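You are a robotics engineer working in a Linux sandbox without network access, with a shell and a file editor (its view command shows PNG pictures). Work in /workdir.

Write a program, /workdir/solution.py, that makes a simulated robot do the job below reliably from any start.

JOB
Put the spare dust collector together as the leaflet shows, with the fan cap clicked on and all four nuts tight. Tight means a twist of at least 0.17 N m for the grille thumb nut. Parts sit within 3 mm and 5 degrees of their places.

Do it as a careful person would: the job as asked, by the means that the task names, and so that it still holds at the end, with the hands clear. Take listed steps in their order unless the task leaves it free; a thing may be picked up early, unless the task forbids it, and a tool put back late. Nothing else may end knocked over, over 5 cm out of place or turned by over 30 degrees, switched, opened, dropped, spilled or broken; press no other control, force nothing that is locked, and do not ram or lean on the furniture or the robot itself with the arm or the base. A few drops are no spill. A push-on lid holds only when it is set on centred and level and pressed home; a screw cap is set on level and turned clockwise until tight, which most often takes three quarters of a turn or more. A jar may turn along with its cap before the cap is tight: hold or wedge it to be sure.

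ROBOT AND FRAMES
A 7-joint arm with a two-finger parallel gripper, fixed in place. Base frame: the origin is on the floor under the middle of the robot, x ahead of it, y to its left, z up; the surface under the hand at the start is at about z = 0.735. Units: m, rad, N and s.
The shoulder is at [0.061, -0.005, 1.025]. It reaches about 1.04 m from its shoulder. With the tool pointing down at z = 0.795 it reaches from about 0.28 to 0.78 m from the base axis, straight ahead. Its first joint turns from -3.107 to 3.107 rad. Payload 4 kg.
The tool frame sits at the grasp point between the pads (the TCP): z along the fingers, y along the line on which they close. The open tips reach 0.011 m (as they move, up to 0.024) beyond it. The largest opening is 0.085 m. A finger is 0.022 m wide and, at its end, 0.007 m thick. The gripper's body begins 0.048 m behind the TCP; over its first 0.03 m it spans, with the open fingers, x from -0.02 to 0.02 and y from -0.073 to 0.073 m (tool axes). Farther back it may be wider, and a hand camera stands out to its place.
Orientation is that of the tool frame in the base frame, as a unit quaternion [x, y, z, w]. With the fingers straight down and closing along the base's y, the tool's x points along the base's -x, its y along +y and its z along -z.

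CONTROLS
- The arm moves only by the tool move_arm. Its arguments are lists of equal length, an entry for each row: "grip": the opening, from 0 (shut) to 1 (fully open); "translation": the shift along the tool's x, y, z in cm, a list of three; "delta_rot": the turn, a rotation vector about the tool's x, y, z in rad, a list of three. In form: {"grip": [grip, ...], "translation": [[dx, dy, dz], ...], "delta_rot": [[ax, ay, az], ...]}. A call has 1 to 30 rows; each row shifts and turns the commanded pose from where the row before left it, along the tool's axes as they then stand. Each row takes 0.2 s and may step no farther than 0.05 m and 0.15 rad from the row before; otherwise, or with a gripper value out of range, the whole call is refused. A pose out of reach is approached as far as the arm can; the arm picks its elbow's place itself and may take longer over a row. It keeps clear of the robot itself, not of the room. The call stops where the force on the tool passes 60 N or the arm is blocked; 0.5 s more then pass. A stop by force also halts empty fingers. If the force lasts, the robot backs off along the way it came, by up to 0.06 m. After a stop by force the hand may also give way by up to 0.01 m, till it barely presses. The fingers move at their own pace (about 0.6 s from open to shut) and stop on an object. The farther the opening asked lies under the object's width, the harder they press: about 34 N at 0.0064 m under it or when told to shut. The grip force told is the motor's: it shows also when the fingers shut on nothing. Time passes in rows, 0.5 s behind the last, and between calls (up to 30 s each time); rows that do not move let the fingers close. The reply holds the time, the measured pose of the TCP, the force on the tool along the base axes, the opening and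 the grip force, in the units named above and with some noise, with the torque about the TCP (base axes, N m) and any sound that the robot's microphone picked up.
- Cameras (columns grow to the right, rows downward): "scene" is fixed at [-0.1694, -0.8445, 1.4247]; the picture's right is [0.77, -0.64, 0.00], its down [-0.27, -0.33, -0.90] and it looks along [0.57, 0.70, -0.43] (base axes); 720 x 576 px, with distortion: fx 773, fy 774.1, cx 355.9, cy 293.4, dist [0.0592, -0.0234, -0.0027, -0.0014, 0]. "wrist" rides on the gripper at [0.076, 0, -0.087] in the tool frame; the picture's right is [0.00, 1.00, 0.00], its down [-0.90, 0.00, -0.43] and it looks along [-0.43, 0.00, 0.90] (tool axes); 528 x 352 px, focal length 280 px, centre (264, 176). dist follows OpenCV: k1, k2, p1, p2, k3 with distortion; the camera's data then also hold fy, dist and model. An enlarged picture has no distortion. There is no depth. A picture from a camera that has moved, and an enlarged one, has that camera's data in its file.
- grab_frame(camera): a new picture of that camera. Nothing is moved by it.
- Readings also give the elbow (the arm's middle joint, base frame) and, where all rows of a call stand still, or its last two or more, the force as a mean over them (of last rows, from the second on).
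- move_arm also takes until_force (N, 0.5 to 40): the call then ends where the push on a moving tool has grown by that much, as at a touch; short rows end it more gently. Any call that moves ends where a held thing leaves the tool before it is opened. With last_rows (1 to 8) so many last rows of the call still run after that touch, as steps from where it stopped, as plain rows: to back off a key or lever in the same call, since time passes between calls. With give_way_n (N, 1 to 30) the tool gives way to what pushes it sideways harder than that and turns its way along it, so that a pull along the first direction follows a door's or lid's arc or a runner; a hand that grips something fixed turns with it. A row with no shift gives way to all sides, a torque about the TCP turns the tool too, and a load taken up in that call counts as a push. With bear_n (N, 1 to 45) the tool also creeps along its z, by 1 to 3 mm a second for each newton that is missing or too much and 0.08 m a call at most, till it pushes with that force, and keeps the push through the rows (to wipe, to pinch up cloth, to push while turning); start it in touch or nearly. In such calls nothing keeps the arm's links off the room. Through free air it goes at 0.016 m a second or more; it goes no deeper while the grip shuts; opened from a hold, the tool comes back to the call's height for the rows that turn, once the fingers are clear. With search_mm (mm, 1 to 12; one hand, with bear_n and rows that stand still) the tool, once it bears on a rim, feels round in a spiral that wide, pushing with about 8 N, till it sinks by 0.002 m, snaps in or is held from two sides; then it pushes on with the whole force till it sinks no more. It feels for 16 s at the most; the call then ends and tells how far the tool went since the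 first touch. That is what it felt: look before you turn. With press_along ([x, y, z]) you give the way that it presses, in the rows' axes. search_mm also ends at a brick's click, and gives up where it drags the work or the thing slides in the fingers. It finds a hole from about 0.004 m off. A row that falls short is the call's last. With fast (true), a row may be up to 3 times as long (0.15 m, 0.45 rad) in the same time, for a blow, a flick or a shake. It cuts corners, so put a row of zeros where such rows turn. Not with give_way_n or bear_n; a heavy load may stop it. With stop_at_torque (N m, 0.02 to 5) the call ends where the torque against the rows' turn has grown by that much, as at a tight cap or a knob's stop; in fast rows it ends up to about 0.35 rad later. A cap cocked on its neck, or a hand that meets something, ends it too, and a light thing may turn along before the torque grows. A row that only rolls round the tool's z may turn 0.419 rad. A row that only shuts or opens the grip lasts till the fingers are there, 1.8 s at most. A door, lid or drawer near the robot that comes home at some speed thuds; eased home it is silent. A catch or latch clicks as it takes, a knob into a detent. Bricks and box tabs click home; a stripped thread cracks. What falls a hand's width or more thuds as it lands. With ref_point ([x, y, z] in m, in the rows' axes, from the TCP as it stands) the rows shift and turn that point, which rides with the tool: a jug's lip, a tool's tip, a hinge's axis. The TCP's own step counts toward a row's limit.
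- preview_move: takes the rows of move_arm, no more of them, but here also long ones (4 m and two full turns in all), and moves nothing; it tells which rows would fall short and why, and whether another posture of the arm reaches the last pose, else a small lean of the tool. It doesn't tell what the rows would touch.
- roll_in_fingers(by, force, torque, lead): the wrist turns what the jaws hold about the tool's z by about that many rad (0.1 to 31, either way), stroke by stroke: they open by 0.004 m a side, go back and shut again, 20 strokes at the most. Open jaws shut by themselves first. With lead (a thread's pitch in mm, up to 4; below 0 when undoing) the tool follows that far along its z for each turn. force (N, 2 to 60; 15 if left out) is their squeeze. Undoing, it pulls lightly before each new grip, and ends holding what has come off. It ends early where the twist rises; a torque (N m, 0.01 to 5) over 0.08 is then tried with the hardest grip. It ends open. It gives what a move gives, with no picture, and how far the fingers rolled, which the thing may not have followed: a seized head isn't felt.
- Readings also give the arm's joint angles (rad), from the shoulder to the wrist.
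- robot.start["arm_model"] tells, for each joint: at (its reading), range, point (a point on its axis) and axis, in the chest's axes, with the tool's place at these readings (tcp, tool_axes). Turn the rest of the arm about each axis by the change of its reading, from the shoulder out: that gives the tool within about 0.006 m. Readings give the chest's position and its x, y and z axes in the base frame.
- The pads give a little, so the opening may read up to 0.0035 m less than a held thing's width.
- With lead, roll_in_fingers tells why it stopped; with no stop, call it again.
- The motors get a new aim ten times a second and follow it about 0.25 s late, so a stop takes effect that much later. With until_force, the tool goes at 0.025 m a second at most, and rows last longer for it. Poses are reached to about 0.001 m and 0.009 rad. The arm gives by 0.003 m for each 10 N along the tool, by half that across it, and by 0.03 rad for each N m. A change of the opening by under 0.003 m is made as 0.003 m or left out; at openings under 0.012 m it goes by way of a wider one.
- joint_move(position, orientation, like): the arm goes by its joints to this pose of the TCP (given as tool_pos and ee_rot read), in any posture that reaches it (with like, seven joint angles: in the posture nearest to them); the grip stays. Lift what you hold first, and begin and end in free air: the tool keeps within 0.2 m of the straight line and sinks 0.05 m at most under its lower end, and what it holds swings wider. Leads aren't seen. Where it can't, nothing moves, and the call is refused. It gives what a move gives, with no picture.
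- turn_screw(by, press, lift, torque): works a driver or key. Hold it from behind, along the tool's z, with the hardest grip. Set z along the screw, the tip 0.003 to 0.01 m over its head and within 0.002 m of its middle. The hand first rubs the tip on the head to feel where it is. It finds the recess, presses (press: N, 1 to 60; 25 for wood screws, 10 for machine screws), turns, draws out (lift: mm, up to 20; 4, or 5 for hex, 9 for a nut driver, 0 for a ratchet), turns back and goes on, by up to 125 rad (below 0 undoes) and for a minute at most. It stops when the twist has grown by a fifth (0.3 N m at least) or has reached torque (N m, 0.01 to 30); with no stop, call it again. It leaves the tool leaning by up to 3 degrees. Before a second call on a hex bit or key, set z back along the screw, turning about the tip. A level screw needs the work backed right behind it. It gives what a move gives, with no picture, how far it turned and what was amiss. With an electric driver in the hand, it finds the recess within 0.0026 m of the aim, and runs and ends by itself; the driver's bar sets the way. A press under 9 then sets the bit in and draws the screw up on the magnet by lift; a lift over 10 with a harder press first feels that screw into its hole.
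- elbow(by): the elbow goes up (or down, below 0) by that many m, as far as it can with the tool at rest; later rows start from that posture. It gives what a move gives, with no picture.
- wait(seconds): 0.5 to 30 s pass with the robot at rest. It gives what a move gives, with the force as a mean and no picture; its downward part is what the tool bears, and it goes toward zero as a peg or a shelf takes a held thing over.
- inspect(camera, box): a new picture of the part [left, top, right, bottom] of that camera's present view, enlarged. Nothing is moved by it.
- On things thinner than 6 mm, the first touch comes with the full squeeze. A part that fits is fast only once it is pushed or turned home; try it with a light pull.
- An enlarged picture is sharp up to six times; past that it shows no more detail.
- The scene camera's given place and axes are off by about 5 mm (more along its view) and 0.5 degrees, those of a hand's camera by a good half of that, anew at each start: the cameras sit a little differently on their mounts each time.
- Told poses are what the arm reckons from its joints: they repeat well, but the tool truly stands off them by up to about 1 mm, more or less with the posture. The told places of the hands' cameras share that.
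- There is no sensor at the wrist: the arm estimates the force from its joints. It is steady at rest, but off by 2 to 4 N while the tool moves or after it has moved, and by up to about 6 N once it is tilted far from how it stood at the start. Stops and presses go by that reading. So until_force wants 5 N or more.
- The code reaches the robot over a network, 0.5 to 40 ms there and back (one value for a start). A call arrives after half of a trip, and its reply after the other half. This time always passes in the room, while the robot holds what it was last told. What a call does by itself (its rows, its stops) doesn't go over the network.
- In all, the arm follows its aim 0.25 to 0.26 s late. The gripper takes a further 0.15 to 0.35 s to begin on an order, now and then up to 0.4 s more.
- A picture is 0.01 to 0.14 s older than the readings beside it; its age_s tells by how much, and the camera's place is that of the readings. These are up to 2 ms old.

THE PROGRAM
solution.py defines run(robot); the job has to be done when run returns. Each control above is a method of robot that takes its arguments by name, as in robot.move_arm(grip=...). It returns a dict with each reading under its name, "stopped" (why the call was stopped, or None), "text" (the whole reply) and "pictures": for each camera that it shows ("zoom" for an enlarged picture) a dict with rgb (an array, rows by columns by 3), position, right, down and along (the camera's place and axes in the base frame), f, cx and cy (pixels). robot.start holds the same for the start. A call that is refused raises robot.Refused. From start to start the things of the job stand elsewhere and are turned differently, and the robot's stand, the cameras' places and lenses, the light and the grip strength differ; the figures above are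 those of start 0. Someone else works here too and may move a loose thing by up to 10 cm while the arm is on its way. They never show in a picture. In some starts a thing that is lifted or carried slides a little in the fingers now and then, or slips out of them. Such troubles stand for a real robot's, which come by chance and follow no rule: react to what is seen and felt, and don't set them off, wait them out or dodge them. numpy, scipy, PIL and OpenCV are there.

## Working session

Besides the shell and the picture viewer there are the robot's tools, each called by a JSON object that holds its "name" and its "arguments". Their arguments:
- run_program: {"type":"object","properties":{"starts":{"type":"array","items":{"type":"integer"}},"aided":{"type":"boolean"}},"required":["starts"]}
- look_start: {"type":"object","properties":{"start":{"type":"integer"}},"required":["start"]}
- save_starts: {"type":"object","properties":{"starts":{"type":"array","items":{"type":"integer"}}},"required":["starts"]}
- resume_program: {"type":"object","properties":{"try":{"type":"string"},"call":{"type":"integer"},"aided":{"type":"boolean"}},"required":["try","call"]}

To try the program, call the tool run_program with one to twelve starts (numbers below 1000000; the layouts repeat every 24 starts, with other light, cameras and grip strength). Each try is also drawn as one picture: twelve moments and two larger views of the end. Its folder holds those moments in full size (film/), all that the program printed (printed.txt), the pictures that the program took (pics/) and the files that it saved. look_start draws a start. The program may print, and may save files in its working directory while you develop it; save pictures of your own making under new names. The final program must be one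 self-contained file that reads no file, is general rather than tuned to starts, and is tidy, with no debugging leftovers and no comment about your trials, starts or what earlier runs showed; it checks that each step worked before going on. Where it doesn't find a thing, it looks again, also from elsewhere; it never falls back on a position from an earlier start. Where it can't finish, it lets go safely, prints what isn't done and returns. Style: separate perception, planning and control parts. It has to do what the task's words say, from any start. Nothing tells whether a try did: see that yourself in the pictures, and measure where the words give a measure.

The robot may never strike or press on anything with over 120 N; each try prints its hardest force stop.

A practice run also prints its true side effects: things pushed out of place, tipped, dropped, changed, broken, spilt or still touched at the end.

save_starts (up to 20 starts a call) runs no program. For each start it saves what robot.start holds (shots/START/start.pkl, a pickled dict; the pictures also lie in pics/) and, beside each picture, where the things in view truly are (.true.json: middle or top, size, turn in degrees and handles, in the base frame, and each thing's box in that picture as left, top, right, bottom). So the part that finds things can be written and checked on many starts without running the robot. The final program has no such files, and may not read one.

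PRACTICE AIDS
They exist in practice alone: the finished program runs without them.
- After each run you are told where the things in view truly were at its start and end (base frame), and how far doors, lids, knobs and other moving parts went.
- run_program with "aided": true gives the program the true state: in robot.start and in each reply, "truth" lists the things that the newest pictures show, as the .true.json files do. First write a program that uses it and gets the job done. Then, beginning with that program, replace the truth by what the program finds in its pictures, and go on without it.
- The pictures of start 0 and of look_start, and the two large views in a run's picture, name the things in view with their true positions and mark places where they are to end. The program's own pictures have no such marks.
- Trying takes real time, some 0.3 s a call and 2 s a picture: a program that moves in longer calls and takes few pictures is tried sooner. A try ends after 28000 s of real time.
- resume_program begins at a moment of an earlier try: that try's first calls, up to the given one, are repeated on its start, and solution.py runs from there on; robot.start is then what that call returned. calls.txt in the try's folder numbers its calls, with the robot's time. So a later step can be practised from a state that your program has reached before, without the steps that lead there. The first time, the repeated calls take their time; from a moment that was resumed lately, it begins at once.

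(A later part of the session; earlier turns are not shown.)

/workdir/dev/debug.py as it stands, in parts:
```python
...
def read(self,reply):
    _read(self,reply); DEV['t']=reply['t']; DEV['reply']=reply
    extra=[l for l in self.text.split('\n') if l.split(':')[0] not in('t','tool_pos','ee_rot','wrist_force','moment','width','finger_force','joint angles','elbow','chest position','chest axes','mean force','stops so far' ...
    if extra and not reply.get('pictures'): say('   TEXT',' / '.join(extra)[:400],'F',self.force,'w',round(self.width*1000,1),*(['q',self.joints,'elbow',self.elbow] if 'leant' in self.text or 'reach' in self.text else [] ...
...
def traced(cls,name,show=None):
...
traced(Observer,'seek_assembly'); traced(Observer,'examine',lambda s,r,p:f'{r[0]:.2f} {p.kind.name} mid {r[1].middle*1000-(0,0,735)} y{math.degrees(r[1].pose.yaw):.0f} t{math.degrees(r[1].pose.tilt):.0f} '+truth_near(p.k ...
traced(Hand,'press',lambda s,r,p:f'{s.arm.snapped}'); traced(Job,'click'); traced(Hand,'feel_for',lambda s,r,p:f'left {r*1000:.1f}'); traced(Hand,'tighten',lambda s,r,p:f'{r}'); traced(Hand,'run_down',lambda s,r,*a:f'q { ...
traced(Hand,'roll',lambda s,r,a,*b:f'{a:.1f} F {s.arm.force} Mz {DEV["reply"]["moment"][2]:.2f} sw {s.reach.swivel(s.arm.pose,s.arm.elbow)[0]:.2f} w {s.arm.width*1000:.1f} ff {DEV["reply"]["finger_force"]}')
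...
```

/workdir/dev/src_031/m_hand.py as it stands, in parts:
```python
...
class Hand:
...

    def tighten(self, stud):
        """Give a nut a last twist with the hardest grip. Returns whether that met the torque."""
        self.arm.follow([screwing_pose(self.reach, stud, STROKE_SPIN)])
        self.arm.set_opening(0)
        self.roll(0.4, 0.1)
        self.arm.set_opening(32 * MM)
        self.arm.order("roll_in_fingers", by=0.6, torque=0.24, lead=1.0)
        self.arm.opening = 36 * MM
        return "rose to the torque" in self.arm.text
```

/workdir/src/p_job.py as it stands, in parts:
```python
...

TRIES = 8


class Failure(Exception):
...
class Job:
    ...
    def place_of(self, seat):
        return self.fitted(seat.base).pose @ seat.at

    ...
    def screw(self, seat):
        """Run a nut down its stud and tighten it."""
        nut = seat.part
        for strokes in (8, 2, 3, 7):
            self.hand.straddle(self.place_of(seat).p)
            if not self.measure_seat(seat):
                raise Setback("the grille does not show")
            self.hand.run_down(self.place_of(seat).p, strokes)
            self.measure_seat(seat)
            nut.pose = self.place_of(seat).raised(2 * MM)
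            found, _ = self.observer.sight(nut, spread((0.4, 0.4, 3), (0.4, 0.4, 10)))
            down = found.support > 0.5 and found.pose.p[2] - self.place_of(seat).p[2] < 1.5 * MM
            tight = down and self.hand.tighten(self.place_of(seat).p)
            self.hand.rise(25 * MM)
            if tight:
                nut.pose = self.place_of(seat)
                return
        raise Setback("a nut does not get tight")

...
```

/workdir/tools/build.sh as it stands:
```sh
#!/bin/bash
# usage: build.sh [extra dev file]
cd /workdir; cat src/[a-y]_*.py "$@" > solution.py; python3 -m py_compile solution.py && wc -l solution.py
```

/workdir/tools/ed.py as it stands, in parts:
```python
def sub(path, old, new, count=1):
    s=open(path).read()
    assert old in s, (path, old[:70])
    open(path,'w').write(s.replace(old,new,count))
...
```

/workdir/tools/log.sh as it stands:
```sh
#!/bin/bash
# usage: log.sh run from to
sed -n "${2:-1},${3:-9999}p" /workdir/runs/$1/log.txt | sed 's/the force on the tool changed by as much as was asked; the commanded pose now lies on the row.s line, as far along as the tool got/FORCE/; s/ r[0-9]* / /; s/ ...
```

```bash
cd /workdir; grep -l "crack" runs/*/log.txt | head; grep -ho "heard: [a-z ,]*" runs/03[0-3]_*/log.txt | sort | uniq -c; n=$(grep -n "^#564 .*feel_for" runs/033_start354/log.txt | cut -d: -f1); tools/log.sh 033_start354 $((n-10)) $((n+6)) 200; grep -h "feel_for" runs/03[0-3]_*/log.txt | sed 's/.*left //' | sort -n | tr '\n' ' '
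```

```text
     35 heard: snap 
      1 heard: thud 
#553 t954 match v553 thumb nut: sup 0.93 share 1.00 d [-0.16 -0.31 -0.52] [-0.1 0.27 0.03] surprise 1.5 [569.0 -35.9 5.3 y6.2 t0.3]
#554 t955 take thumb nut from tilt 0 pitch 0 skew 0 at [0. 0.] w 24.8 ff 18.0 in-hand offset [0.01 -0.04 -0.31] [-0.05 -0.01 -0.] q [-0.13 0.82 -0.08 1.61 0.09 0.72 -1.19]
#556 t956 match v556 thumb nut: sup 0.99 share 0.64 d [0.1 -0.13 -0.09] [0. 0.16 0.07] surprise 0.6 [568.7 -35.8 25.3 y6.2 t0.2]
#558 t961 match v558 thumb nut: sup 0.94 share 0.66 d [0.06 0.05 0.07] [0.33 -0.11 -0.17] surprise 0.3 [624.1 172.8 110.8 y105.2 t0.3]
#559 t961 match v559 grille: sup 0.97 share 0.65 d [0.29 0.5 0.46] [-0.08 -0.04 -0.16] surprise 0.9 [667.5 99.0 84.1 y165.0 t0.2]
#562 t965 TEXT stopped in row 9: FORCE F [0.7 0.1 -0.4] w 24.8
#562 t965 lower left 7.2 F [0.7 0.1 -0.4] lateral [0.44 0.67]
#563 t966 TEXT stopped in row 4: FORCE F [0.7 -1.7 -1.4] w 24.8
#563 t966 lower left 5.1 F [0.7 -1.7 -1.4] lateral [-0.03 0.11]
#564 t979 TEXT the tool went since the first touch: [-0.0013, -0.0002, -0.0043] / stopped in row 3: it sank and bears again, or is held from two sides; the commanded pose is now the measured one F [1.
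#564 t979 feel_for left -4.8
#566 t982 let_go lean 1
#567 t982 match v567 thumb nut: sup 0.92 share 1.00 d [-2.57 0.07 -0.73] [0.3 -0.28 -0.03] surprise 3.1 [621.8 173.7 92.6 y104.9 t0.3]
#569 t983 match v569 grille: sup 0.96 share 0.78 d [-1.09 0.64 0.06] [-0.07 0.02 0.62] surprise 0.6 [666.4 99.5 84.0 y165.7 t0.2]
#570 t983 match v570 thumb nut: sup 0.90 share 1.00 d [-0.48 0.01 1.15] [-2.11 -1.72 -0.02] surprise 2.1 [622.2 173.5 94.5 y104.9 t2.7]
#572 t990 elbow {'by': 0.06554916844857628} swivel 0.85 -> 0.25 [-0.12 1.02 -0.99] [0.15 0.83 -0.3] moved 0.6 dt 2.1
#573 t990 match v573 grille: sup 0.92 share 0.45 d [-0.09 -0.37 -0.01] [0.17 -0. 0.02] surprise 0.7 [666.4 99.2 84.0 y165.7 t0.2]
-4.8 -3.2 -2.4 -1.8 -1.7 -1.6 -1.5 -1.4 -1.3 -0.9 -0.9 -0.9 -0.7 -0.7 -0.7 -0.6 -0.6 -0.4 -0.4 -0.3 -0.2 -0.1 1.3 1.7 27.5 28.0 29.1 29.1 29.9 30.3 31.0 31.5 31.7 31.9 32.0 32.1 32.4 32.5 32.5 32.8 32.9 32.9 33.0 33.1 33.2 
```

```bash
cd /workdir; python3 - <<'E'
exec(open('tools/ed.py').read())
sub('src/p_job.py','''        """Run a nut down its stud and tighten it."""
        nut = seat.part
        for strokes in (8, 2, 3, 7):
''','''        """Run a nut down its stud and tighten it, with as much twist to spare as the grip can bear."""
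        nut = seat.part
        for strokes, spare in ((8, 0.07), (2, 0.05), (3, 0.04), (7, 0.03)):
''')
sub('src/p_job.py','''self.hand.tighten(self.place_of(seat).p)''','''self.hand.tighten(self.place_of(seat).p, TIGHT + spare)''')
sub('src/p_job.py','''TRIES = 8
''','''TRIES = 8
TIGHT = 0.17  # N m
''')
sub('src/m_hand.py','''    def tighten(self, stud):''','''    def tighten(self, stud, torque):''')
sub('src/m_hand.py','''by=0.6, torque=0.24, lead=1.0''','''by=0.6, torque=torque, lead=1.0''')
sub('dev/debug.py','''traced(Hand,'tighten',lambda s,r,p:f'{r}')''','''traced(Hand,'tighten',lambda s,r,p,t:f'{r} {t:.2f}')''')
E
cat src/a_head.py src/g_reach.py; sed -n 84,100p src/b_shapes.py; sed -n 1,108p src/d_fit.py
```

```text
"""Assembles the spare dust collector in the order of its leaflet.

Sections: geometry, part models, perception, planning, control, the job.
Lengths are in metres unless they are multiplied by MM; angles are in radians.
"""
import contextlib
import itertools
import math

import cv2
import numpy as np
from scipy.optimize import least_squares
from scipy.spatial.transform import Rotation

MM = 0.001
UP = np.array([0.0, 0.0, 1.0])
TABLE = 0.735


# =============================================================================
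# Geometry
# =============================================================================

def turn(vector):
    """Rotation matrix of a rotation vector."""
    return cv2.Rodrigues(np.asarray(vector, float))[0]


def turn_of(matrix):
    """Rotation vector of a rotation matrix."""
    return Rotation.from_matrix(matrix).as_rotvec()


def yawed(angle):
    return turn([0.0, 0.0, angle])


def unit(vectors):
    vectors = np.asarray(vectors, float)
    return vectors / np.maximum(np.linalg.norm(vectors, axis=-1, keepdims=True), 1e-12)


def norm(vector):
    return math.hypot(*vector)


def wrap(angle, period=2 * math.pi):
    return (angle + period / 2) % period - period / 2


def turn_between(a, b):
    """The smallest rotation that takes direction a to direction b."""
    axis = np.cross(a, b)
    if norm(axis) < 1e-9 and np.dot(a, b) < 0:
        return turn(math.pi * unit(np.cross(a, [0.6, 0.8, 0.0])))
    return turn(unit(axis) * math.atan2(norm(axis), np.dot(a, b)))


class Pose:
    """A rigid placement: rotation R and position p."""

    def __init__(self, p=(0.0, 0.0, 0.0), R=None):
        self.p = np.array(p, float)
        self.R = np.eye(3) if R is None else np.array(R, float)

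    @staticmethod
    def flat(x, y, z, yaw=0.0):
        return Pose((x, y, z), yawed(yaw))

    def __matmul__(self, other):
        return Pose(self.p + self.R @ other.p, self.R @ other.R)

    def __call__(self, points):
        return np.asarray(points) @ self.R.T + self.p

    def inverse(self):
        return Pose(-self.R.T @ self.p, self.R.T)

    def shifted(self, shift):
        return Pose(self.p + shift, self.R)

    def raised(self, height):
        return self.shifted(height * UP)

    def turned(self, vector, about=None):
        """Turned by a rotation vector about a point, both in the outer frame."""
        about = self.p if about is None else np.asarray(about)
        rotation = turn(vector)
        return Pose(about + rotation @ (self.p - about), rotation @ self.R)

    def toward(self, other, share):
        return Pose(self.p + share * (other.p - self.p),
                    self.R @ turn(share * turn_of(self.R.T @ other.R)))

    @property
    def yaw(self):
        return math.atan2(self.R[1, 0] - self.R[0, 1], self.R[0, 0] + self.R[1, 1])

    @property
    def tilt(self):
        return math.acos(min(1.0, max(-1.0, self.R[2, 2])))


# =============================================================================
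# Planning
# =============================================================================

TOOL_DOWN = np.diag([-1.0, 1.0, -1.0])
SPIN_LIMIT = 2.65


class Reach:
    """What the arm can reach with its elbow up, from the arm model.

    The tool's orientation is told by its lean (a level rotation vector) and its spin, which is
    0 with the camera on the far side and is bounded by the last joint.
    """

    def __init__(self, start):
        model, chest = start["arm_model"], Pose(start["chest position"], np.array(start["chest axes"]).T)
        points, axes = chest(model["point"]), unit(np.array(model["axis"]) @ chest.R.T)
        self.shoulder = np.r_[points[0, :2], points[1, 2]]
        self.upper = abs((points[3] - points[1]) @ axes[2])
        self.fore = abs((points[5] - points[3]) @ axes[4])
        self.hand = abs((chest(model["tcp"]) - points[5]) @ axes[6])
        self.longest = self.upper + self.fore - 22 * MM

    def wrist(self, tool):
        return tool.p - self.hand * tool.R[:, 2] - self.shoulder

    def bearing(self, point):
        return math.atan2(point[1] - self.shoulder[1], point[0] - self.shoulder[0])

    def radius(self, point):
        return norm(np.asarray(point)[:2] - self.shoulder[:2])

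    def point(self, bearing, radius, z):
        return np.r_[self.shoulder[:2] + radius * yawed(bearing)[:2, 0], z]

    def joints(self, tool):
        wrist = self.wrist(tool)
        span = min(norm(wrist), self.upper + self.fore)
        elbow = math.acos(np.clip(
            (span ** 2 - self.upper ** 2 - self.fore ** 2) / (2 * self.upper * self.fore), -1, 1))
        base = math.atan2(wrist[1], wrist[0])
        lift = (math.atan2(norm(wrist[:2]), wrist[2])
                - math.atan2(self.fore * math.sin(elbow), self.upper + self.fore * math.cos(elbow)))
        rest = (yawed(base) @ turn([0, lift + elbow, 0])).T @ tool.R @ yawed(math.pi)
        twist = math.atan2(rest[1, 2], rest[0, 2])
        bend = math.acos(np.clip(rest[2, 2], -1, 1))
        roll = math.atan2(rest[2, 1], -rest[2, 0])
        return np.array([base, lift, 0.0, elbow, -twist, bend, -roll])

    def allows(self, tool):
        if not 0.27 < norm(self.wrist(tool)) <= self.longest:
            return False
        spin = self.lean_and_spin(tool)[1]
        if abs(spin) > SPIN_LIMIT:
            return False
        _, lift, _, _, twist, bend, roll = self.joints(tool)
        return (lift > 0.25 and 0.15 < bend < 1.95 and abs(twist) < 1.45
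                and abs(roll) < SPIN_LIMIT and abs(roll - spin) < 2)

    def swivel(self, tool, elbow):
        """How far the elbow has swung out from its highest place: the angle and the height lost."""
        axis, arm = unit(self.wrist(tool)), elbow - self.shoulder
        out, top = arm - axis * (arm @ axis), unit(UP - axis * axis[2])
        return math.acos(np.clip(unit(out) @ top, -1, 1)), (norm(out) - out @ top) * top[2]

    def strain(self, tool):
        """A small cost for a spin near its limit."""
        return 0.02 * self.lean_and_spin(tool)[1] ** 2

    def lean_and_spin(self, tool):
        x, y, z = tool.R[:, 2]
        lean = np.array([y, -x, 0.0]) * math.atan2(math.hypot(x, y), -z) / max(math.hypot(x, y), 1e-9)
        upright = Pose(R=turn(-lean) @ tool.R @ TOOL_DOWN)
        return lean, wrap(upright.yaw - self.bearing(tool.p) + math.pi)

    def orientation(self, point, lean, spin):
        return turn(lean) @ yawed(self.bearing(point) + spin - math.pi) @ TOOL_DOWN

    def upright(self, point, spin):
        return Pose(point, self.orientation(point, np.zeros(3), spin))

    def outward_lean(self, point, angle):
        return yawed(self.bearing(point)) @ np.array([0.0, -angle, 0.0])

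    def drawn_in(self, tool):
        """The pose, shifted toward the base as far as it is out of reach."""
        wrist = self.wrist(tool)
        room = math.sqrt(max((self.longest + 5 * MM) ** 2 - wrist[2] ** 2, 0.01))
        return tool.shifted(np.r_[unit(wrist[:2]) * min(0.0, room - norm(wrist[:2])), 0.0])
            ring(*self.outline(*self.bore, step), self.low if below else self.high)
        if "S" in self.edges:
            low, top = self.low + self.foot, self.high - self.fillet
            count = max(2, int(round((top - low) / step)))
            heights = low + (np.arange(count) + 0.5) / count * (top - low)
            radius = self.radius - (0 if self.lobes is None else 0.15 * self.lobes[1] * MM)
            for sign in CORNERS:
                centre = (self.half - self.radius) * sign
                away = eye[:2] - centre
                if norm(away) < max(radius * 1.05, 0.12 * abs(eye[2] - top)):
                    continue
                for side in (-1, 1):
                    angle = math.atan2(away[1], away[0]) + side * math.acos(radius / norm(away))
                    out = np.array([math.cos(angle), math.sin(angle)])
                    if (out * sign).min() >= 0:
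                        line = np.tile(np.r_[centre + radius * out, 0, UP], (count, 1))
                        line[:, 2] = heights


# =============================================================================
# Perception
# =============================================================================

DIRECTIONS = 8


def sample(image, pixels):
    """Bilinear values of an image at an array of (column, row) points."""
    pixels = np.asarray(pixels, np.float32)
    grid = pixels.reshape(len(pixels), -1, 2)
    values = cv2.remap(image, grid, None, cv2.INTER_LINEAR, borderMode=cv2.BORDER_REPLICATE)
    return values.reshape(pixels.shape[:-1] + image.shape[2:])


def gradients(image, blur):
    smooth = cv2.GaussianBlur(image, (0, 0), blur)
    return (cv2.Scharr(smooth, cv2.CV_32F, 1, 0, scale=1 / 32),
            cv2.Scharr(smooth, cv2.CV_32F, 0, 1, scale=1 / 32))


def direction_bins(normals):
    angles = np.arctan2(normals[..., 1], normals[..., 0])
    return np.round(angles / math.pi * DIRECTIONS).astype(int) % DIRECTIONS


def edge_distances(gx, gy, floor):
    """For each direction, the distance of every pixel from the nearest edge that faces that way."""
    xx, yy, xy = (gx * gx).mean(2), (gy * gy).mean(2), (gx * gy).mean(2)
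    angle = 0.5 * np.arctan2(2 * xy, xx - yy)
    strength = np.sqrt(xx + yy) * 16
    edges = cv2.Canny((strength * np.cos(angle)).astype(np.int16),
                      (strength * np.sin(angle)).astype(np.int16),
                      16 * floor, 26 * floor, L2gradient=True) > 0
    maps = []
    for k in range(DIRECTIONS):
        facing = np.abs(wrap(angle - k * math.pi / DIRECTIONS, math.pi)) < math.pi / DIRECTIONS
        maps.append(cv2.distanceTransform((~(edges & facing)).astype(np.uint8), cv2.DIST_L2, 3))
    return np.minimum(maps, 99.0)


def camera_pose(picture):
    axes = np.array([picture["right"], picture["down"], picture["along"]]).T
    return Pose(picture["position"], Rotation.from_matrix(axes).as_matrix())


class View:
    """An enlarged picture of the hand camera, with the tool pose and opening it was taken at.

    `seat` is the told place of the camera on the tool and `mount` its true offset from there.
    """

    def __init__(self, picture, mount, width, seat=CAMERA):
        self.image = np.asarray(picture["rgb"], np.float32)
        self.size = np.array(self.image.shape[1::-1])
        self.f = picture["f"]
        self.centre = np.array([picture["cx"], picture["cy"]]) - 0.5
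        self.told = camera_pose(picture)
        self.camera = self.told @ mount
        self.tool = self.told @ seat.inverse()
        self.fingers = finger_blocks(width)
        self.gx, self.gy = gradients(self.image, 0.8)
        grain = float(np.percentile(np.sqrt((self.gx ** 2 + self.gy ** 2).mean(2)), 30))
        self.floor = min(max(1.6, 3.0 * grain), 4.5)
        self.distances = edge_distances(self.gx, self.gy, self.floor)
        self.white = float(np.percentile(self.image.mean(2), 92))

    def project(self, points):
        local = self.camera.inverse()(points)
        return self.centre + self.f * local[..., :2] / np.maximum(local[..., 2:], 1e-3)

    def rays(self, pixels):
        local = (np.asarray(pixels) - self.centre) / self.f
        return unit(np.concatenate([local, np.ones_like(local[..., :1])], -1)) @ self.camera.R.T

    def colours(self, points):
        return sample(self.image, self.project(points))

    def shows(self, points, others=(), border=3):
        """Which points lie in the picture, clear of the fingers and of the other parts."""
        pixels = self.project(points)
        seen = ((pixels > border) & (pixels < self.size - 1 - border)).all(1)
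        local = self.tool.inverse()
        for block in self.fingers:
            seen &= ~block.hides(local(points), local(self.camera.p), 1.0 * MM)
        for kind, pose in others:
            local = pose.inverse()
            lifted = points + 1.5 * MM * unit(self.camera.p - points)
            seen &= ~kind.hides(local(lifted), local(self.camera.p), 0.4 * MM)
        return seen

    def motion(self, points, about):
        """Pixel motion of points for each shift along, and turn about, the base axes (n, 2, 6)."""
        local = self.camera.inverse()(points)
        slope = np.zeros((len(points), 2, 3))
        slope[:, 0, 0] = slope[:, 1, 1] = 1
        slope[:, :, 2] = -local[:, :2] / local[:, 2:]
        slope = slope * (self.f / local[:, 2])[:, None, None] @ self.camera.R.T
        return np.concatenate([slope, np.cross((points - about)[:, None], slope)], axis=2)

    def nearest_edges(self, pixels, normals, reach):
        """Offset along each normal to the best edge within reach, and whether there is one."""
        steps = np.arange(-math.ceil(reach) - 1, math.ceil(reach) + 1.1, 0.5)
        line = pixels[:, None] + steps[None, :, None] * normals[:, None]
        tangents = normals[:, ::-1] * (-1, 1)
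        gx, gy = (np.mean([sample(g, line + k * tangents[:, None]) for k in (-1.2, 0, 1.2)], axis=0)
```

```bash
cd /workdir; tools/build.sh; cp solution.py dev/final_034.py; grep -n "open(\|pickle\|truth\|DEV\|say(" solution.py | head; awk 'length>110' solution.py | wc -l; python3 -m pyflakes solution.py 2>&1 | head -5
```

```text
2326 solution.py
0
python3.13: No module named pyflakes
```

{"name": "run_program", "arguments": {"starts": [360,361,362,363,364,365,366,367,369,371,377,380]}}

```text
start 360: the program ran to its end; ended at 1165 s after 652 calls; force stops 0; side effects: none; picture: runs/034_start360/film.png
truly, at the start (base frame, m): dust collector housing middle [0.65, 0.175, 0.784], turned -173.0 degrees; fan motor middle [0.539, 0.423, 0.76], turned -89.0 degrees; fan wheel middle [0.656, 0.455, 0.747], turned -35.0 degrees; spacer sleeve middle [0.708, 0.003, 0.764], turned 108.0 degrees; spacer sleeve middle [0.727, -0.074, 0.764], turned 99.0 degrees; spacer sleeve middle [0.726, 0.304, 0.76], turned 115.0 degrees; spacer sleeve middle [0.614, -0.155, 0.764], turned 71.0 degrees; filter frame middle [0.681, 0.615, 0.75], turned -89.0 degrees; pleated filter middle [0.539, 0.615, 0.747], turned 1.0 degrees; pleated filter middle [0.519, -0.131, 0.747], turned -38.0 degrees; slotted grille middle [0.745, -0.202, 0.756], turned -169.0 degrees; wrist rest middle [0.751, 0.449, 0.751], turned -89.0 degrees; fan cap middle [0.502, 0.568, 0.744], turned 144.0 degrees; grille thumb nut middle [0.578, 0.016, 0.746], turned -92.0 degrees; grille thumb nut middle [0.597, -0.05, 0.746], turned 73.0 degrees; grille thumb nut middle [0.522, 0.017, 0.746], turned -92.0 degrees
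truly, at the end (base frame, m): dust collector housing middle [0.65, 0.171, 0.784], turned -174.0 degrees; filter frame middle [0.65, 0.171, 0.807], turned -174.0 degrees; pleated filter middle [0.615, 0.167, 0.809], turned 6.0 degrees; pleated filter middle [0.686, 0.174, 0.809], turned 6.0 degrees; slotted grille middle [0.65, 0.171, 0.828], turned -174.0 degrees; wrist rest middle [0.657, 0.11, 0.834], turned -174.0 degrees; grille thumb nut middle [0.582, 0.225, 0.829], turned -35.0 degrees; grille thumb nut middle [0.596, 0.104, 0.829], turned 88.0 degrees; grille thumb nut middle [0.717, 0.117, 0.829], turned -94.0 degrees; grille thumb nut middle [0.704, 0.238, 0.829], turned 32.0 degrees; grille parts tray middle [0.626, -0.118, 0.741], turned -92.0 degrees; dust collector leaflet middle [0.908, 0.132, 0.868], turned -88.0 degrees
The dust collector is assembled.

start 361: the program ran to its end; ended at 1097 s after 628 calls; force stops 0; side effects: none; picture: runs/034_start361/film.png
truly, at the start (base frame, m): dust collector housing middle [0.555, 0.133, 0.784], turned 137.0 degrees; fan motor middle [0.444, 0.389, 0.757], turned 31.0 degrees; fan wheel middle [0.679, 0.379, 0.747], turned -90.0 degrees; spacer sleeve middle [0.718, 0.066, 0.76], turned 23.0 degrees; spacer sleeve middle [0.687, -0.14, 0.764], turned -46.0 degrees; spacer sleeve middle [0.736, 0.157, 0.76], turned 2.0 degrees; spacer sleeve middle [0.582, -0.232, 0.764], turned -132.0 degrees; filter frame middle [0.695, 0.548, 0.75], turned -90.0 degrees; pleated filter middle [0.553, 0.55, 0.747], turned 0.0 degrees; pleated filter middle [0.52, -0.274, 0.747], turned 0.0 degrees; slotted grille middle [0.695, -0.248, 0.756], turned -90.0 degrees; wrist rest middle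 [0.763, 0.382, 0.751], turned -90.0 degrees; fan cap middle [0.443, 0.525, 0.74], turned -137.0 degrees; grille thumb nut middle [0.593, -0.058, 0.746], turned 127.0 degrees; grille thumb nut middle [0.741, -0.102, 0.746], turned 116.0 degrees; grille thumb nut middle [0.537, -0.048, 0.746], turned -90.0 degrees
truly, at the end (base frame, m): dust collector housing middle [0.556, 0.133, 0.784], turned 137.0 degrees; filter frame middle [0.556, 0.132, 0.807], turned -43.0 degrees; pleated filter middle [0.583, 0.108, 0.809], turned -43.0 degrees; pleated filter middle [0.53, 0.157, 0.809], turned 137.0 degrees; slotted grille middle [0.557, 0.133, 0.828], turned 137.0 degrees; wrist rest middle [0.515, 0.088, 0.834], turned 137.0 degrees; grille thumb nut middle [0.642, 0.136, 0.829], turned 97.0 degrees; grille thumb nut middle [0.47, 0.13, 0.829], turned 130.0 degrees; grille thumb nut middle [0.559, 0.047, 0.829], turned -143.0 degrees; grille thumb nut middle [0.553, 0.219, 0.829], turned 125.0 degrees; grille parts tray middle [0.645, -0.18, 0.741], turned -90.0 degrees; dust collector leaflet middle [0.91, 0.118, 0.868], turned -89.0 degrees
The dust collector is assembled.

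start 362: the program ran to its end; ended at 1128 s after 649 calls; force stops 0; side effects: none; picture: runs/034_start362/film.png
truly, at the start (base frame, m): dust collector housing middle [0.567, 0.168, 0.784], turned 174.0 degrees; fan motor middle [0.537, 0.488, 0.76], turned -1.0 degrees; fan wheel middle [0.679, 0.379, 0.748], turned -90.0 degrees; spacer sleeve middle [0.705, 0.009, 0.76], turned 166.0 degrees; spacer sleeve middle [0.747, -0.13, 0.764], turned 175.0 degrees; spacer sleeve middle [0.781, 0.078, 0.76], turned -62.0 degrees; spacer sleeve middle [0.711, -0.139, 0.764], turned -32.0 degrees; filter frame middle [0.695, 0.548, 0.75], turned -90.0 degrees; pleated filter middle [0.42, 0.322, 0.743], turned -139.0 degrees; pleated filter middle [0.553, -0.265, 0.747], turned 0.0 degrees; slotted grille middle [0.706, -0.272, 0.756], turned 107.0 degrees; wrist rest middle [0.763, 0.382, 0.751], turned -90.0 degrees; fan cap middle [0.548, 0.547, 0.744], turned -149.0 degrees; grille thumb nut middle [0.593, -0.048, 0.746], turned -90.0 degrees; grille thumb nut middle [0.593, -0.106, 0.746], turned -90.0 degrees; grille thumb nut middle [0.392, -0.024, 0.742], turned 128.0 degrees
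truly, at the end (base frame, m): dust collector housing middle [0.567, 0.168, 0.784], turned 173.0 degrees; filter frame middle [0.568, 0.168, 0.807], turned -7.0 degrees; pleated filter middle [0.533, 0.173, 0.809], turned 173.0 degrees; pleated filter middle [0.604, 0.164, 0.809], turned 173.0 degrees; slotted grille middle [0.568, 0.168, 0.828], turned 173.0 degrees; wrist rest middle [0.561, 0.108, 0.834], turned 173.0 degrees; grille thumb nut middle [0.635, 0.221, 0.829], turned -106.0 degrees; grille thumb nut middle [0.499, 0.115, 0.829], turned -105.0 degrees; grille thumb nut middle [0.621, 0.1, 0.829], turned 133.0 degrees; grille thumb nut middle [0.514, 0.236, 0.829], turned 44.0 degrees; grille parts tray middle [0.645, -0.18, 0.741], turned -90.0 degrees; dust collector leaflet middle [0.913, 0.152, 0.868], turned -89.0 degrees
The dust collector is assembled.

start 363: the program ran to its end; ended at 1133 s after 636 calls; force stops 0; side effects: none; picture: runs/034_start363/film.png
truly, at the start (base frame, m): dust collector housing middle [0.618, 0.128, 0.784], turned -164.0 degrees; fan motor middle [0.554, 0.551, 0.76], turned -45.0 degrees; fan wheel middle [0.651, 0.396, 0.748], turned 174.0 degrees; spacer sleeve middle [0.729, 0.005, 0.76], turned -39.0 degrees; spacer sleeve middle [0.626, -0.185, 0.764], turned 111.0 degrees; spacer sleeve middle [0.761, -0.036, 0.764], turned -133.0 degrees; spacer sleeve middle [0.776, -0.079, 0.764], turned -175.0 degrees; filter frame middle [0.695, 0.548, 0.75], turned -90.0 degrees; pleated filter middle [0.439, 0.354, 0.743], turned 157.0 degrees; pleated filter middle [0.531, -0.29, 0.747], turned 13.0 degrees; slotted grille middle [0.752, -0.255, 0.756], turned -86.0 degrees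; wrist rest middle [0.763, 0.382, 0.751], turned -90.0 degrees; fan cap middle [0.441, 0.538, 0.74], turned 38.0 degrees; grille thumb nut middle [0.593, -0.048, 0.746], turned -90.0 degrees; grille thumb nut middle [0.746, -0.137, 0.746], turned 131.0 degrees; grille thumb nut middle [0.523, -0.21, 0.746], turned -146.0 degrees
truly, at the end (base frame, m): dust collector housing middle [0.618, 0.129, 0.784], turned -164.0 degrees; filter frame middle [0.618, 0.129, 0.807], turned -164.0 degrees; pleated filter middle [0.584, 0.12, 0.809], turned 16.0 degrees; pleated filter middle [0.653, 0.14, 0.809], turned 16.0 degrees; slotted grille middle [0.619, 0.13, 0.828], turned -164.0 degrees; wrist rest middle [0.636, 0.07, 0.834], turned -164.0 degrees; grille thumb nut middle [0.542, 0.171, 0.829], turned -118.0 degrees; grille thumb nut middle [0.576, 0.054, 0.829], turned 93.0 degrees; grille thumb nut middle [0.693, 0.087, 0.829], turned 129.0 degrees; grille thumb nut middle [0.66, 0.204, 0.829], turned 38.0 degrees; grille parts tray middle [0.645, -0.18, 0.741], turned -90.0 degrees; dust collector leaflet middle [0.904, 0.148, 0.868], turned -91.0 degrees
The dust collector is assembled.

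start 364: the program ran to its end; ended at 330 s after 203 calls; force stops 0; side effects: none; picture: runs/034_start364/film.png
truly, at the start (base frame, m): dust collector housing middle [0.645, 0.245, 0.784], turned -16.0 degrees; fan motor middle [0.57, 0.499, 0.76], turned -43.0 degrees; fan wheel middle [0.679, 0.479, 0.748], turned -90.0 degrees; spacer sleeve middle [0.678, 0.077, 0.764], turned -42.0 degrees; spacer sleeve middle [0.59, -0.065, 0.764], turned -171.0 degrees; spacer sleeve middle [0.777, 0.141, 0.76], turned 46.0 degrees; spacer sleeve middle [0.584, -0.121, 0.764], turned 3.0 degrees; filter frame middle [0.58, 0.628, 0.75], turned -178.0 degrees; pleated filter middle [0.414, 0.58, 0.743], turned 162.0 degrees; pleated filter middle [0.564, -0.198, 0.747], turned 113.0 degrees; slotted grille middle [0.782, -0.172, 0.754], turned -120.0 degrees; wrist rest middle [0.763, 0.482, 0.751], turned -90.0 degrees; fan cap middle [0.4, 0.429, 0.74], turned -90.0 degrees; grille thumb nut middle [0.577, 0.078, 0.746], turned 171.0 degrees; grille thumb nut middle [0.667, -0.01, 0.746], turned 120.0 degrees; grille thumb nut middle [0.405, -0.139, 0.742], turned -92.0 degrees
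truly, at the end (base frame, m): dust collector housing middle [0.624, 0.23, 0.784], turned -15.0 degrees; fan motor middle [0.619, 0.283, 0.768], turned -83.0 degrees; fan wheel middle [0.679, 0.479, 0.748], turned -90.0 degrees; spacer sleeve middle [0.678, 0.077, 0.764], turned -42.0 degrees; spacer sleeve middle [0.59, -0.065, 0.764], turned -171.0 degrees; spacer sleeve middle [0.777, 0.141, 0.76], turned 46.0 degrees; spacer sleeve middle [0.584, -0.121, 0.764], turned 3.0 degrees; filter frame middle [0.58, 0.628, 0.75], turned -178.0 degrees; pleated filter middle [0.414, 0.58, 0.743], turned 162.0 degrees; pleated filter middle [0.564, -0.198, 0.747], turned 113.0 degrees; slotted grille middle [0.782, -0.172, 0.754], turned -120.0 degrees; wrist rest middle [0.763, 0.482, 0.751], turned -90.0 degrees; fan cap middle [0.4, 0.429, 0.74], turned -90.0 degrees; grille thumb nut middle [0.577, 0.078, 0.746], turned 171.0 degrees; grille thumb nut middle [0.667, -0.01, 0.746], turned 120.0 degrees; grille thumb nut middle [0.405, -0.139, 0.742], turned -92.0 degrees
Stopped: the motor cannot be taken.
Not done: motor, fan wheel, fan cap, spacer sleeve, spacer sleeve, spacer sleeve, spacer sleeve, filter frame, filter, filter, grille, thumb nut, thumb nut, thumb nut, thumb nut, wrist rest.

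start 365: the program ran to its end; ended at 1072 s after 616 calls; force stops 0; side effects: none; picture: runs/034_start365/film.png
truly, at the start (base frame, m): dust collector housing middle [0.638, 0.111, 0.784], turned -17.0 degrees; fan motor middle [0.338, 0.408, 0.757], turned -126.0 degrees; fan wheel middle [0.625, 0.327, 0.747], turned -101.0 degrees; spacer sleeve middle [0.773, 0.107, 0.76], turned 170.0 degrees; spacer sleeve middle [0.589, -0.179, 0.764], turned 52.0 degrees; spacer sleeve middle [0.771, -0.081, 0.764], turned 73.0 degrees; spacer sleeve middle [0.691, -0.144, 0.764], turned 167.0 degrees; filter frame middle [0.695, 0.498, 0.75], turned -90.0 degrees; pleated filter middle [0.562, 0.513, 0.747], turned 15.0 degrees; pleated filter middle [0.562, -0.29, 0.747], turned -80.0 degrees; slotted grille middle [0.732, -0.315, 0.756], turned 79.0 degrees; wrist rest middle [0.763, 0.332, 0.751], turned -90.0 degrees; fan cap middle [0.347, 0.271, 0.74], turned -57.0 degrees; grille thumb nut middle [0.593, -0.098, 0.746], turned -90.0 degrees; grille thumb nut middle [0.596, -0.217, 0.746], turned -179.0 degrees; grille thumb nut middle [0.382, -0.307, 0.742], turned 180.0 degrees
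truly, at the end (base frame, m): dust collector housing middle [0.637, 0.112, 0.784], turned -18.0 degrees; filter frame middle [0.637, 0.113, 0.807], turned -18.0 degrees; pleated filter middle [0.671, 0.102, 0.809], turned -18.0 degrees; pleated filter middle [0.602, 0.124, 0.809], turned -18.0 degrees; slotted grille middle [0.637, 0.113, 0.828], turned -19.0 degrees; wrist rest middle [0.657, 0.172, 0.834], turned 161.0 degrees; grille thumb nut middle [0.56, 0.074, 0.829], turned -115.0 degrees; grille thumb nut middle [0.599, 0.19, 0.829], turned -176.0 degrees; grille thumb nut middle [0.676, 0.035, 0.829], turned -178.0 degrees; grille thumb nut middle [0.714, 0.151, 0.829], turned 155.0 degrees; fan parts tray middle [0.645, 0.43, 0.739], turned -90.0 degrees; dust collector leaflet middle [0.913, 0.168, 0.868], turned -91.0 degrees
The dust collector is assembled.

start 366: the program ran to its end; ended at 1103 s after 637 calls; force stops 0; side effects: none; picture: runs/034_start366/film.png
truly, at the start (base frame, m): dust collector housing middle [0.643, 0.079, 0.784], turned 146.0 degrees; fan motor middle [0.41, 0.28, 0.757], turned -7.0 degrees; fan wheel middle [0.679, 0.329, 0.747], turned -90.0 degrees; spacer sleeve middle [0.776, -0.111, 0.764], turned -136.0 degrees; spacer sleeve middle [0.684, -0.159, 0.764], turned -169.0 degrees; spacer sleeve middle [0.65, -0.083, 0.764], turned 124.0 degrees; spacer sleeve middle [0.73, -0.147, 0.764], turned 84.0 degrees; filter frame middle [0.695, 0.498, 0.75], turned -90.0 degrees; pleated filter middle [0.57, 0.456, 0.747], turned -13.0 degrees; pleated filter middle [0.565, -0.337, 0.747], turned -158.0 degrees; slotted grille middle [0.728, -0.322, 0.756], turned -157.0 degrees;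 wrist rest middle [0.763, 0.332, 0.751], turned -90.0 degrees; fan cap middle [0.429, 0.469, 0.74], turned -141.0 degrees; grille thumb nut middle [0.593, -0.098, 0.746], turned -90.0 degrees; grille thumb nut middle [0.593, -0.156, 0.746], turned -90.0 degrees; grille thumb nut middle [0.546, -0.196, 0.746], turned 10.0 degrees
truly, at the end (base frame, m): dust collector housing middle [0.643, 0.079, 0.784], turned 146.0 degrees; filter frame middle [0.644, 0.078, 0.807], turned -34.0 degrees; pleated filter middle [0.674, 0.058, 0.809], turned -34.0 degrees; pleated filter middle [0.614, 0.098, 0.809], turned -34.0 degrees; slotted grille middle [0.644, 0.079, 0.828], turned 146.0 degrees; wrist rest middle [0.61, 0.027, 0.834], turned 146.0 degrees; grille thumb nut middle [0.66, -0.006, 0.829], turned -103.0 degrees; grille thumb nut middle [0.559, 0.062, 0.829], turned -41.0 degrees; grille thumb nut middle [0.627, 0.163, 0.829], turned 21.0 degrees; grille thumb nut middle [0.728, 0.095, 0.829], turned 140.0 degrees; grille parts tray middle [0.645, -0.23, 0.741], turned -90.0 degrees; dust collector leaflet middle [0.916, 0.104, 0.868], turned -89.0 degrees
The dust collector is assembled.

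start 367: the program ran to its end; ended at 1129 s after 649 calls; force stops 0; side effects: none; picture: runs/034_start367/film.png
truly, at the start (base frame, m): dust collector housing middle [0.58, 0.161, 0.784], turned -89.0 degrees; fan motor middle [0.382, 0.378, 0.757], turned 1.0 degrees; fan wheel middle [0.679, 0.379, 0.747], turned -90.0 degrees; spacer sleeve middle [0.597, 0.032, 0.76], turned 43.0 degrees; spacer sleeve middle [0.592, -0.152, 0.764], turned -141.0 degrees; spacer sleeve middle [0.728, 0.184, 0.76], turned -47.0 degrees; spacer sleeve middle [0.691, -0.16, 0.764], turned 173.0 degrees; filter frame middle [0.695, 0.548, 0.75], turned -90.0 degrees; pleated filter middle [0.553, 0.55, 0.747], turned 0.0 degrees; pleated filter middle [0.522, -0.276, 0.747], turned -5.0 degrees; slotted grille middle [0.664, -0.271, 0.756], turned -95.0 degrees; wrist rest middle [0.763, 0.382, 0.751], turned -90.0 degrees; fan cap middle [0.452, 0.343, 0.74], turned 64.0 degrees; grille thumb nut middle [0.507, 0.004, 0.742], turned 32.0 degrees; grille thumb nut middle [0.697, -0.11, 0.746], turned -180.0 degrees; grille thumb nut middle [0.548, -0.183, 0.746], turned -5.0 degrees
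truly, at the end (base frame, m): dust collector housing middle [0.579, 0.162, 0.784], turned -89.0 degrees; filter frame middle [0.579, 0.163, 0.807], turned -89.0 degrees; pleated filter middle [0.579, 0.199, 0.809], turned -89.0 degrees; pleated filter middle [0.58, 0.127, 0.809], turned 91.0 degrees; slotted grille middle [0.58, 0.163, 0.828], turned -89.0 degrees; wrist rest middle [0.642, 0.164, 0.834], turned -89.0 degrees; grille thumb nut middle [0.519, 0.1, 0.829], turned 109.0 degrees; grille thumb nut middle [0.641, 0.102, 0.829], turned -97.0 degrees; grille thumb nut middle [0.64, 0.224, 0.829], turned -37.0 degrees; grille thumb nut middle [0.518, 0.222, 0.829], turned -98.0 degrees; grille parts tray middle [0.62, -0.199, 0.741], turned -95.0 degrees; dust collector leaflet middle [0.91, 0.177, 0.868], turned -90.0 degrees
The dust collector is assembled.

start 369: the program ran to its end; ended at 1140 s after 650 calls; force stops 0; side effects: none; picture: runs/034_start369/film.png
truly, at the start (base frame, m): dust collector housing middle [0.711, 0.004, 0.784], turned 139.0 degrees; fan motor middle [0.6, 0.208, 0.76], turned -90.0 degrees; fan wheel middle [0.729, 0.229, 0.747], turned -90.0 degrees; spacer sleeve middle [0.681, -0.185, 0.764], turned -142.0 degrees; spacer sleeve middle [0.733, -0.277, 0.764], turned 173.0 degrees; spacer sleeve middle [0.81, -0.177, 0.764], turned 176.0 degrees; spacer sleeve middle [0.651, -0.25, 0.764], turned -115.0 degrees; filter frame middle [0.726, 0.393, 0.75], turned 72.0 degrees; pleated filter middle [0.448, 0.227, 0.743], turned -172.0 degrees; pleated filter middle [0.603, -0.415, 0.747], turned 0.0 degrees; slotted grille middle [0.791, -0.435, 0.756], turned -47.0 degrees; wrist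 rest middle [0.813, 0.232, 0.751], turned -90.0 degrees; fan cap middle [0.577, 0.398, 0.744], turned -97.0 degrees; grille thumb nut middle [0.642, -0.31, 0.746], turned -144.0 degrees; grille thumb nut middle [0.689, -0.28, 0.746], turned 161.0 degrees; grille thumb nut middle [0.617, -0.172, 0.746], turned -110.0 degrees
truly, at the end (base frame, m): dust collector housing middle [0.67, -0.005, 0.784], turned 137.0 degrees; filter frame middle [0.671, -0.006, 0.807], turned 137.0 degrees; pleated filter middle [0.645, 0.019, 0.809], turned 137.0 degrees; pleated filter middle [0.697, -0.029, 0.809], turned 137.0 degrees; slotted grille middle [0.671, -0.006, 0.828], turned 137.0 degrees; wrist rest middle [0.629, -0.051, 0.834], turned 137.0 degrees; grille thumb nut middle [0.584, -0.008, 0.829], turned -176.0 degrees; grille thumb nut middle [0.674, -0.091, 0.829], turned 124.0 degrees; grille thumb nut middle [0.667, 0.081, 0.829], turned -54.0 degrees; grille thumb nut middle [0.757, -0.002, 0.829], turned 97.0 degrees; grille parts tray middle [0.695, -0.33, 0.741], turned -90.0 degrees
The dust collector is assembled.

start 371: the program ran to its end; ended at 1232 s after 692 calls; force stops 0; side effects: none; picture: runs/034_start371/film.png
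truly, at the start (base frame, m): dust collector housing middle [0.604, 0.233, 0.784], turned -96.0 degrees; fan motor middle [0.395, 0.457, 0.757], turned -82.0 degrees; fan wheel middle [0.67, 0.42, 0.747], turned 14.0 degrees; spacer sleeve middle [0.612, 0.097, 0.76], turned 21.0 degrees; spacer sleeve middle [0.616, -0.056, 0.764], turned 102.0 degrees; spacer sleeve middle [0.734, 0.165, 0.76], turned -174.0 degrees; spacer sleeve middle [0.724, -0.064, 0.764], turned 124.0 degrees; filter frame middle [0.695, 0.598, 0.75], turned -90.0 degrees; pleated filter middle [0.539, 0.567, 0.747], turned 150.0 degrees; pleated filter middle [0.507, -0.188, 0.747], turned -179.0 degrees; slotted grille middle [0.753, -0.215, 0.756], turned 179.0 degrees; wrist rest middle [0.763, 0.432, 0.751], turned -90.0 degrees; fan cap middle [0.429, 0.372, 0.74], turned -176.0 degrees; grille thumb nut middle [0.58, 0.01, 0.746], turned 122.0 degrees; grille thumb nut middle [0.582, -0.061, 0.746], turned -91.0 degrees; grille thumb nut middle [0.536, -0.014, 0.746], turned 176.0 degrees
truly, at the end (base frame, m): dust collector housing middle [0.603, 0.235, 0.784], turned -97.0 degrees; filter frame middle [0.603, 0.235, 0.807], turned -97.0 degrees; pleated filter middle [0.599, 0.2, 0.809], turned 83.0 degrees; pleated filter middle [0.607, 0.271, 0.809], turned -97.0 degrees; slotted grille middle [0.603, 0.235, 0.828], turned -97.0 degrees; wrist rest middle [0.665, 0.228, 0.834], turned -97.0 degrees; grille thumb nut middle [0.55, 0.302, 0.829], turned 112.0 degrees; grille thumb nut middle [0.535, 0.181, 0.829], turned -71.0 degrees; grille thumb nut middle [0.671, 0.288, 0.829], turned -130.0 degrees; grille thumb nut middle [0.656, 0.167, 0.829], turned -129.0 degrees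; grille parts tray middle [0.633, -0.136, 0.741], turned -91.0 degrees
The dust collector is assembled.

start 377: the program ran to its end; ended at 1131 s after 649 calls; force stops 0; side effects: none; picture: runs/034_start377/film.png
truly, at the start (base frame, m): dust collector housing middle [0.524, 0.077, 0.784], turned 118.0 degrees; fan motor middle [0.37, 0.349, 0.757], turned 180.0 degrees; fan wheel middle [0.679, 0.329, 0.747], turned -90.0 degrees; spacer sleeve middle [0.678, -0.045, 0.76], turned 163.0 degrees; spacer sleeve middle [0.65, -0.133, 0.764], turned 115.0 degrees; spacer sleeve middle [0.755, -0.109, 0.764], turned 99.0 degrees; spacer sleeve middle [0.78, -0.16, 0.764], turned -37.0 degrees; filter frame middle [0.695, 0.498, 0.75], turned -90.0 degrees; pleated filter middle [0.531, 0.508, 0.747], turned 171.0 degrees; pleated filter middle [0.553, -0.315, 0.747], turned 0.0 degrees; slotted grille middle [0.732, -0.294, 0.756], turned -147.0 degrees; wrist rest middle [0.763, 0.332, 0.751], turned -90.0 degrees; fan cap middle [0.45, 0.459, 0.74], turned -13.0 degrees; grille thumb nut middle [0.584, -0.075, 0.746], turned -124.0 degrees; grille thumb nut middle [0.588, -0.184, 0.746], turned -147.0 degrees; grille thumb nut middle [0.536, -0.238, 0.746], turned -175.0 degrees
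truly, at the end (base frame, m): dust collector housing middle [0.524, 0.076, 0.784], turned 118.0 degrees; filter frame middle [0.524, 0.075, 0.807], turned -62.0 degrees; pleated filter middle [0.541, 0.044, 0.809], turned 118.0 degrees; pleated filter middle [0.507, 0.108, 0.809], turned 118.0 degrees; slotted grille middle [0.524, 0.076, 0.828], turned 118.0 degrees; wrist rest middle [0.47, 0.048, 0.834], turned 118.0 degrees; grille thumb nut middle [0.55, 0.158, 0.829], turned -39.0 degrees; grille thumb nut middle [0.606, 0.05, 0.829], turned -154.0 degrees; grille thumb nut middle [0.498, -0.006, 0.829], turned -152.0 degrees; grille thumb nut middle [0.442, 0.102, 0.829], turned -1.0 degrees; grille parts tray middle [0.645, -0.23, 0.741], turned -90.0 degrees; dust collector leaflet middle [0.914, 0.121, 0.868], turned -91.0 degrees
The dust collector is assembled.

start 380: the program ran to its end; ended at 1210 s after 669 calls; force stops 0; side effects: none; picture: runs/034_start380/film.png
truly, at the start (base frame, m): dust collector housing middle [0.621, 0.351, 0.784], turned -153.0 degrees; fan motor middle [0.542, 0.535, 0.76], turned -85.0 degrees; fan wheel middle [0.649, 0.58, 0.747], turned -49.0 degrees; spacer sleeve middle [0.766, 0.164, 0.764], turned -79.0 degrees; spacer sleeve middle [0.636, 0.129, 0.764], turned -1.0 degrees; spacer sleeve middle [0.671, 0.18, 0.764], turned -165.0 degrees; spacer sleeve middle [0.721, 0.061, 0.764], turned -41.0 degrees; filter frame middle [0.695, 0.748, 0.75], turned -90.0 degrees; pleated filter middle [0.425, 0.562, 0.743], turned 178.0 degrees; pleated filter middle [0.543, -0.085, 0.747], turned -162.0 degrees; slotted grille middle [0.741, -0.078, 0.756], turned 160.0 degrees;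 wrist rest middle [0.763, 0.582, 0.751], turned -90.0 degrees; fan cap middle [0.342, 0.531, 0.74], turned -94.0 degrees; grille thumb nut middle [0.605, 0.008, 0.746], turned -62.0 degrees; grille thumb nut middle [0.774, 0.118, 0.746], turned -80.0 degrees; grille thumb nut middle [0.537, 0.152, 0.746], turned -90.0 degrees
truly, at the end (base frame, m): dust collector housing middle [0.613, 0.306, 0.784], turned -152.0 degrees; filter frame middle [0.613, 0.306, 0.807], turned -152.0 degrees; pleated filter middle [0.581, 0.288, 0.809], turned -152.0 degrees; pleated filter middle [0.646, 0.323, 0.809], turned 28.0 degrees; slotted grille middle [0.613, 0.306, 0.828], turned -152.0 degrees; wrist rest middle [0.643, 0.252, 0.834], turned -152.0 degrees; grille thumb nut middle [0.638, 0.388, 0.829], turned -28.0 degrees; grille thumb nut middle [0.588, 0.223, 0.829], turned -72.0 degrees; grille thumb nut middle [0.531, 0.331, 0.829], turned -68.0 degrees; grille thumb nut middle [0.696, 0.281, 0.829], turned -42.0 degrees; grille parts tray middle [0.645, 0.02, 0.741], turned -90.0 degrees
The dust collector is assembled.
```

```bash
cd /workdir
sed -n 70,100p runs/034_start364/calls.txt | cut -c1-170; ls runs/034_start364/pics | grep png | tail -55 | tr '\n' ' '
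```

```text
70 106.1 s move_arm
71 106.9 s move_arm
72 106.9 s inspect
73 112.0 s move_arm
74 112.0 s inspect
75 113.5 s move_arm
76 115.2 s move_arm
77 115.2 s inspect
78 116.7 s move_arm
79 117.6 s move_arm
80 119.3 s move_arm
81 120.8 s move_arm
82 124.7 s move_arm
83 124.7 s inspect
84 128.2 s move_arm
85 128.2 s inspect
86 129.4 s move_arm
87 132.0 s move_arm
88 132.0 s inspect
89 133.4 s move_arm
90 134.6 s move_arm
91 134.6 s inspect
92 138.1 s move_arm
93 139.4 s move_arm
94 140.5 s move_arm
95 142.3 s move_arm
96 142.3 s inspect
97 143.7 s move_arm
98 143.8 s inspect
99 145.7 s move_arm
100 145.7 s inspect
076_zoom.png 084_zoom.png 088_zoom.png 091_zoom.png 094_zoom.png 101_zoom.png 104_zoom.png 107_zoom.png 110_zoom.png 116_zoom.png 118_zoom.png 121_zoom.png 124_zoom.png 126_zoom.png 128_zoom.png 130_zoom.png 133_zoom.png 136_zoom.png 139_zoom.png 145_zoom.png 147_zoom.png 149_zoom.png 152_zoom.png 154_zoom.png 156_zoom.png 160_zoom.png 163_zoom.png 165_zoom.png 168_zoom.png 170_zoom.png 172_zoom.png 176_zoom.png 178_zoom.png 181_zoom.png 183_zoom.png 186_zoom.png 188_zoom.png 192_zoom.png 194_zoom.png 196_zoom.png 199_zoom.png 201_zoom.png 203_zoom.png 207_zoom.png 209_zoom.png 211_zoom.png 214_zoom.png 216_zoom.png 218_zoom.png 222_zoom.png 224_zoom.png 226_zoom.png 229_zoom.png 231_zoom.png 233_zoom.png 
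```

```bash
cd /workdir; python3 - <<'E'
import cv2,numpy as np
ims=[]
for n in (84,88,91,94,101,104,107,110,116,118,121,126):
    im=cv2.resize(cv2.imread(f'runs/034_start364/pics/{n:03d}_zoom.png'),(330,220),interpolation=cv2.INTER_AREA); cv2.putText(im,str(n),(4,16),0,0.6,(255,0,255),2); ims.append(im)
cv2.imwrite('view/a.png',np.vstack([np.hstack(ims[k:k+4]) for k in (0,4,8)]))
E
```

```text
(no output)
```

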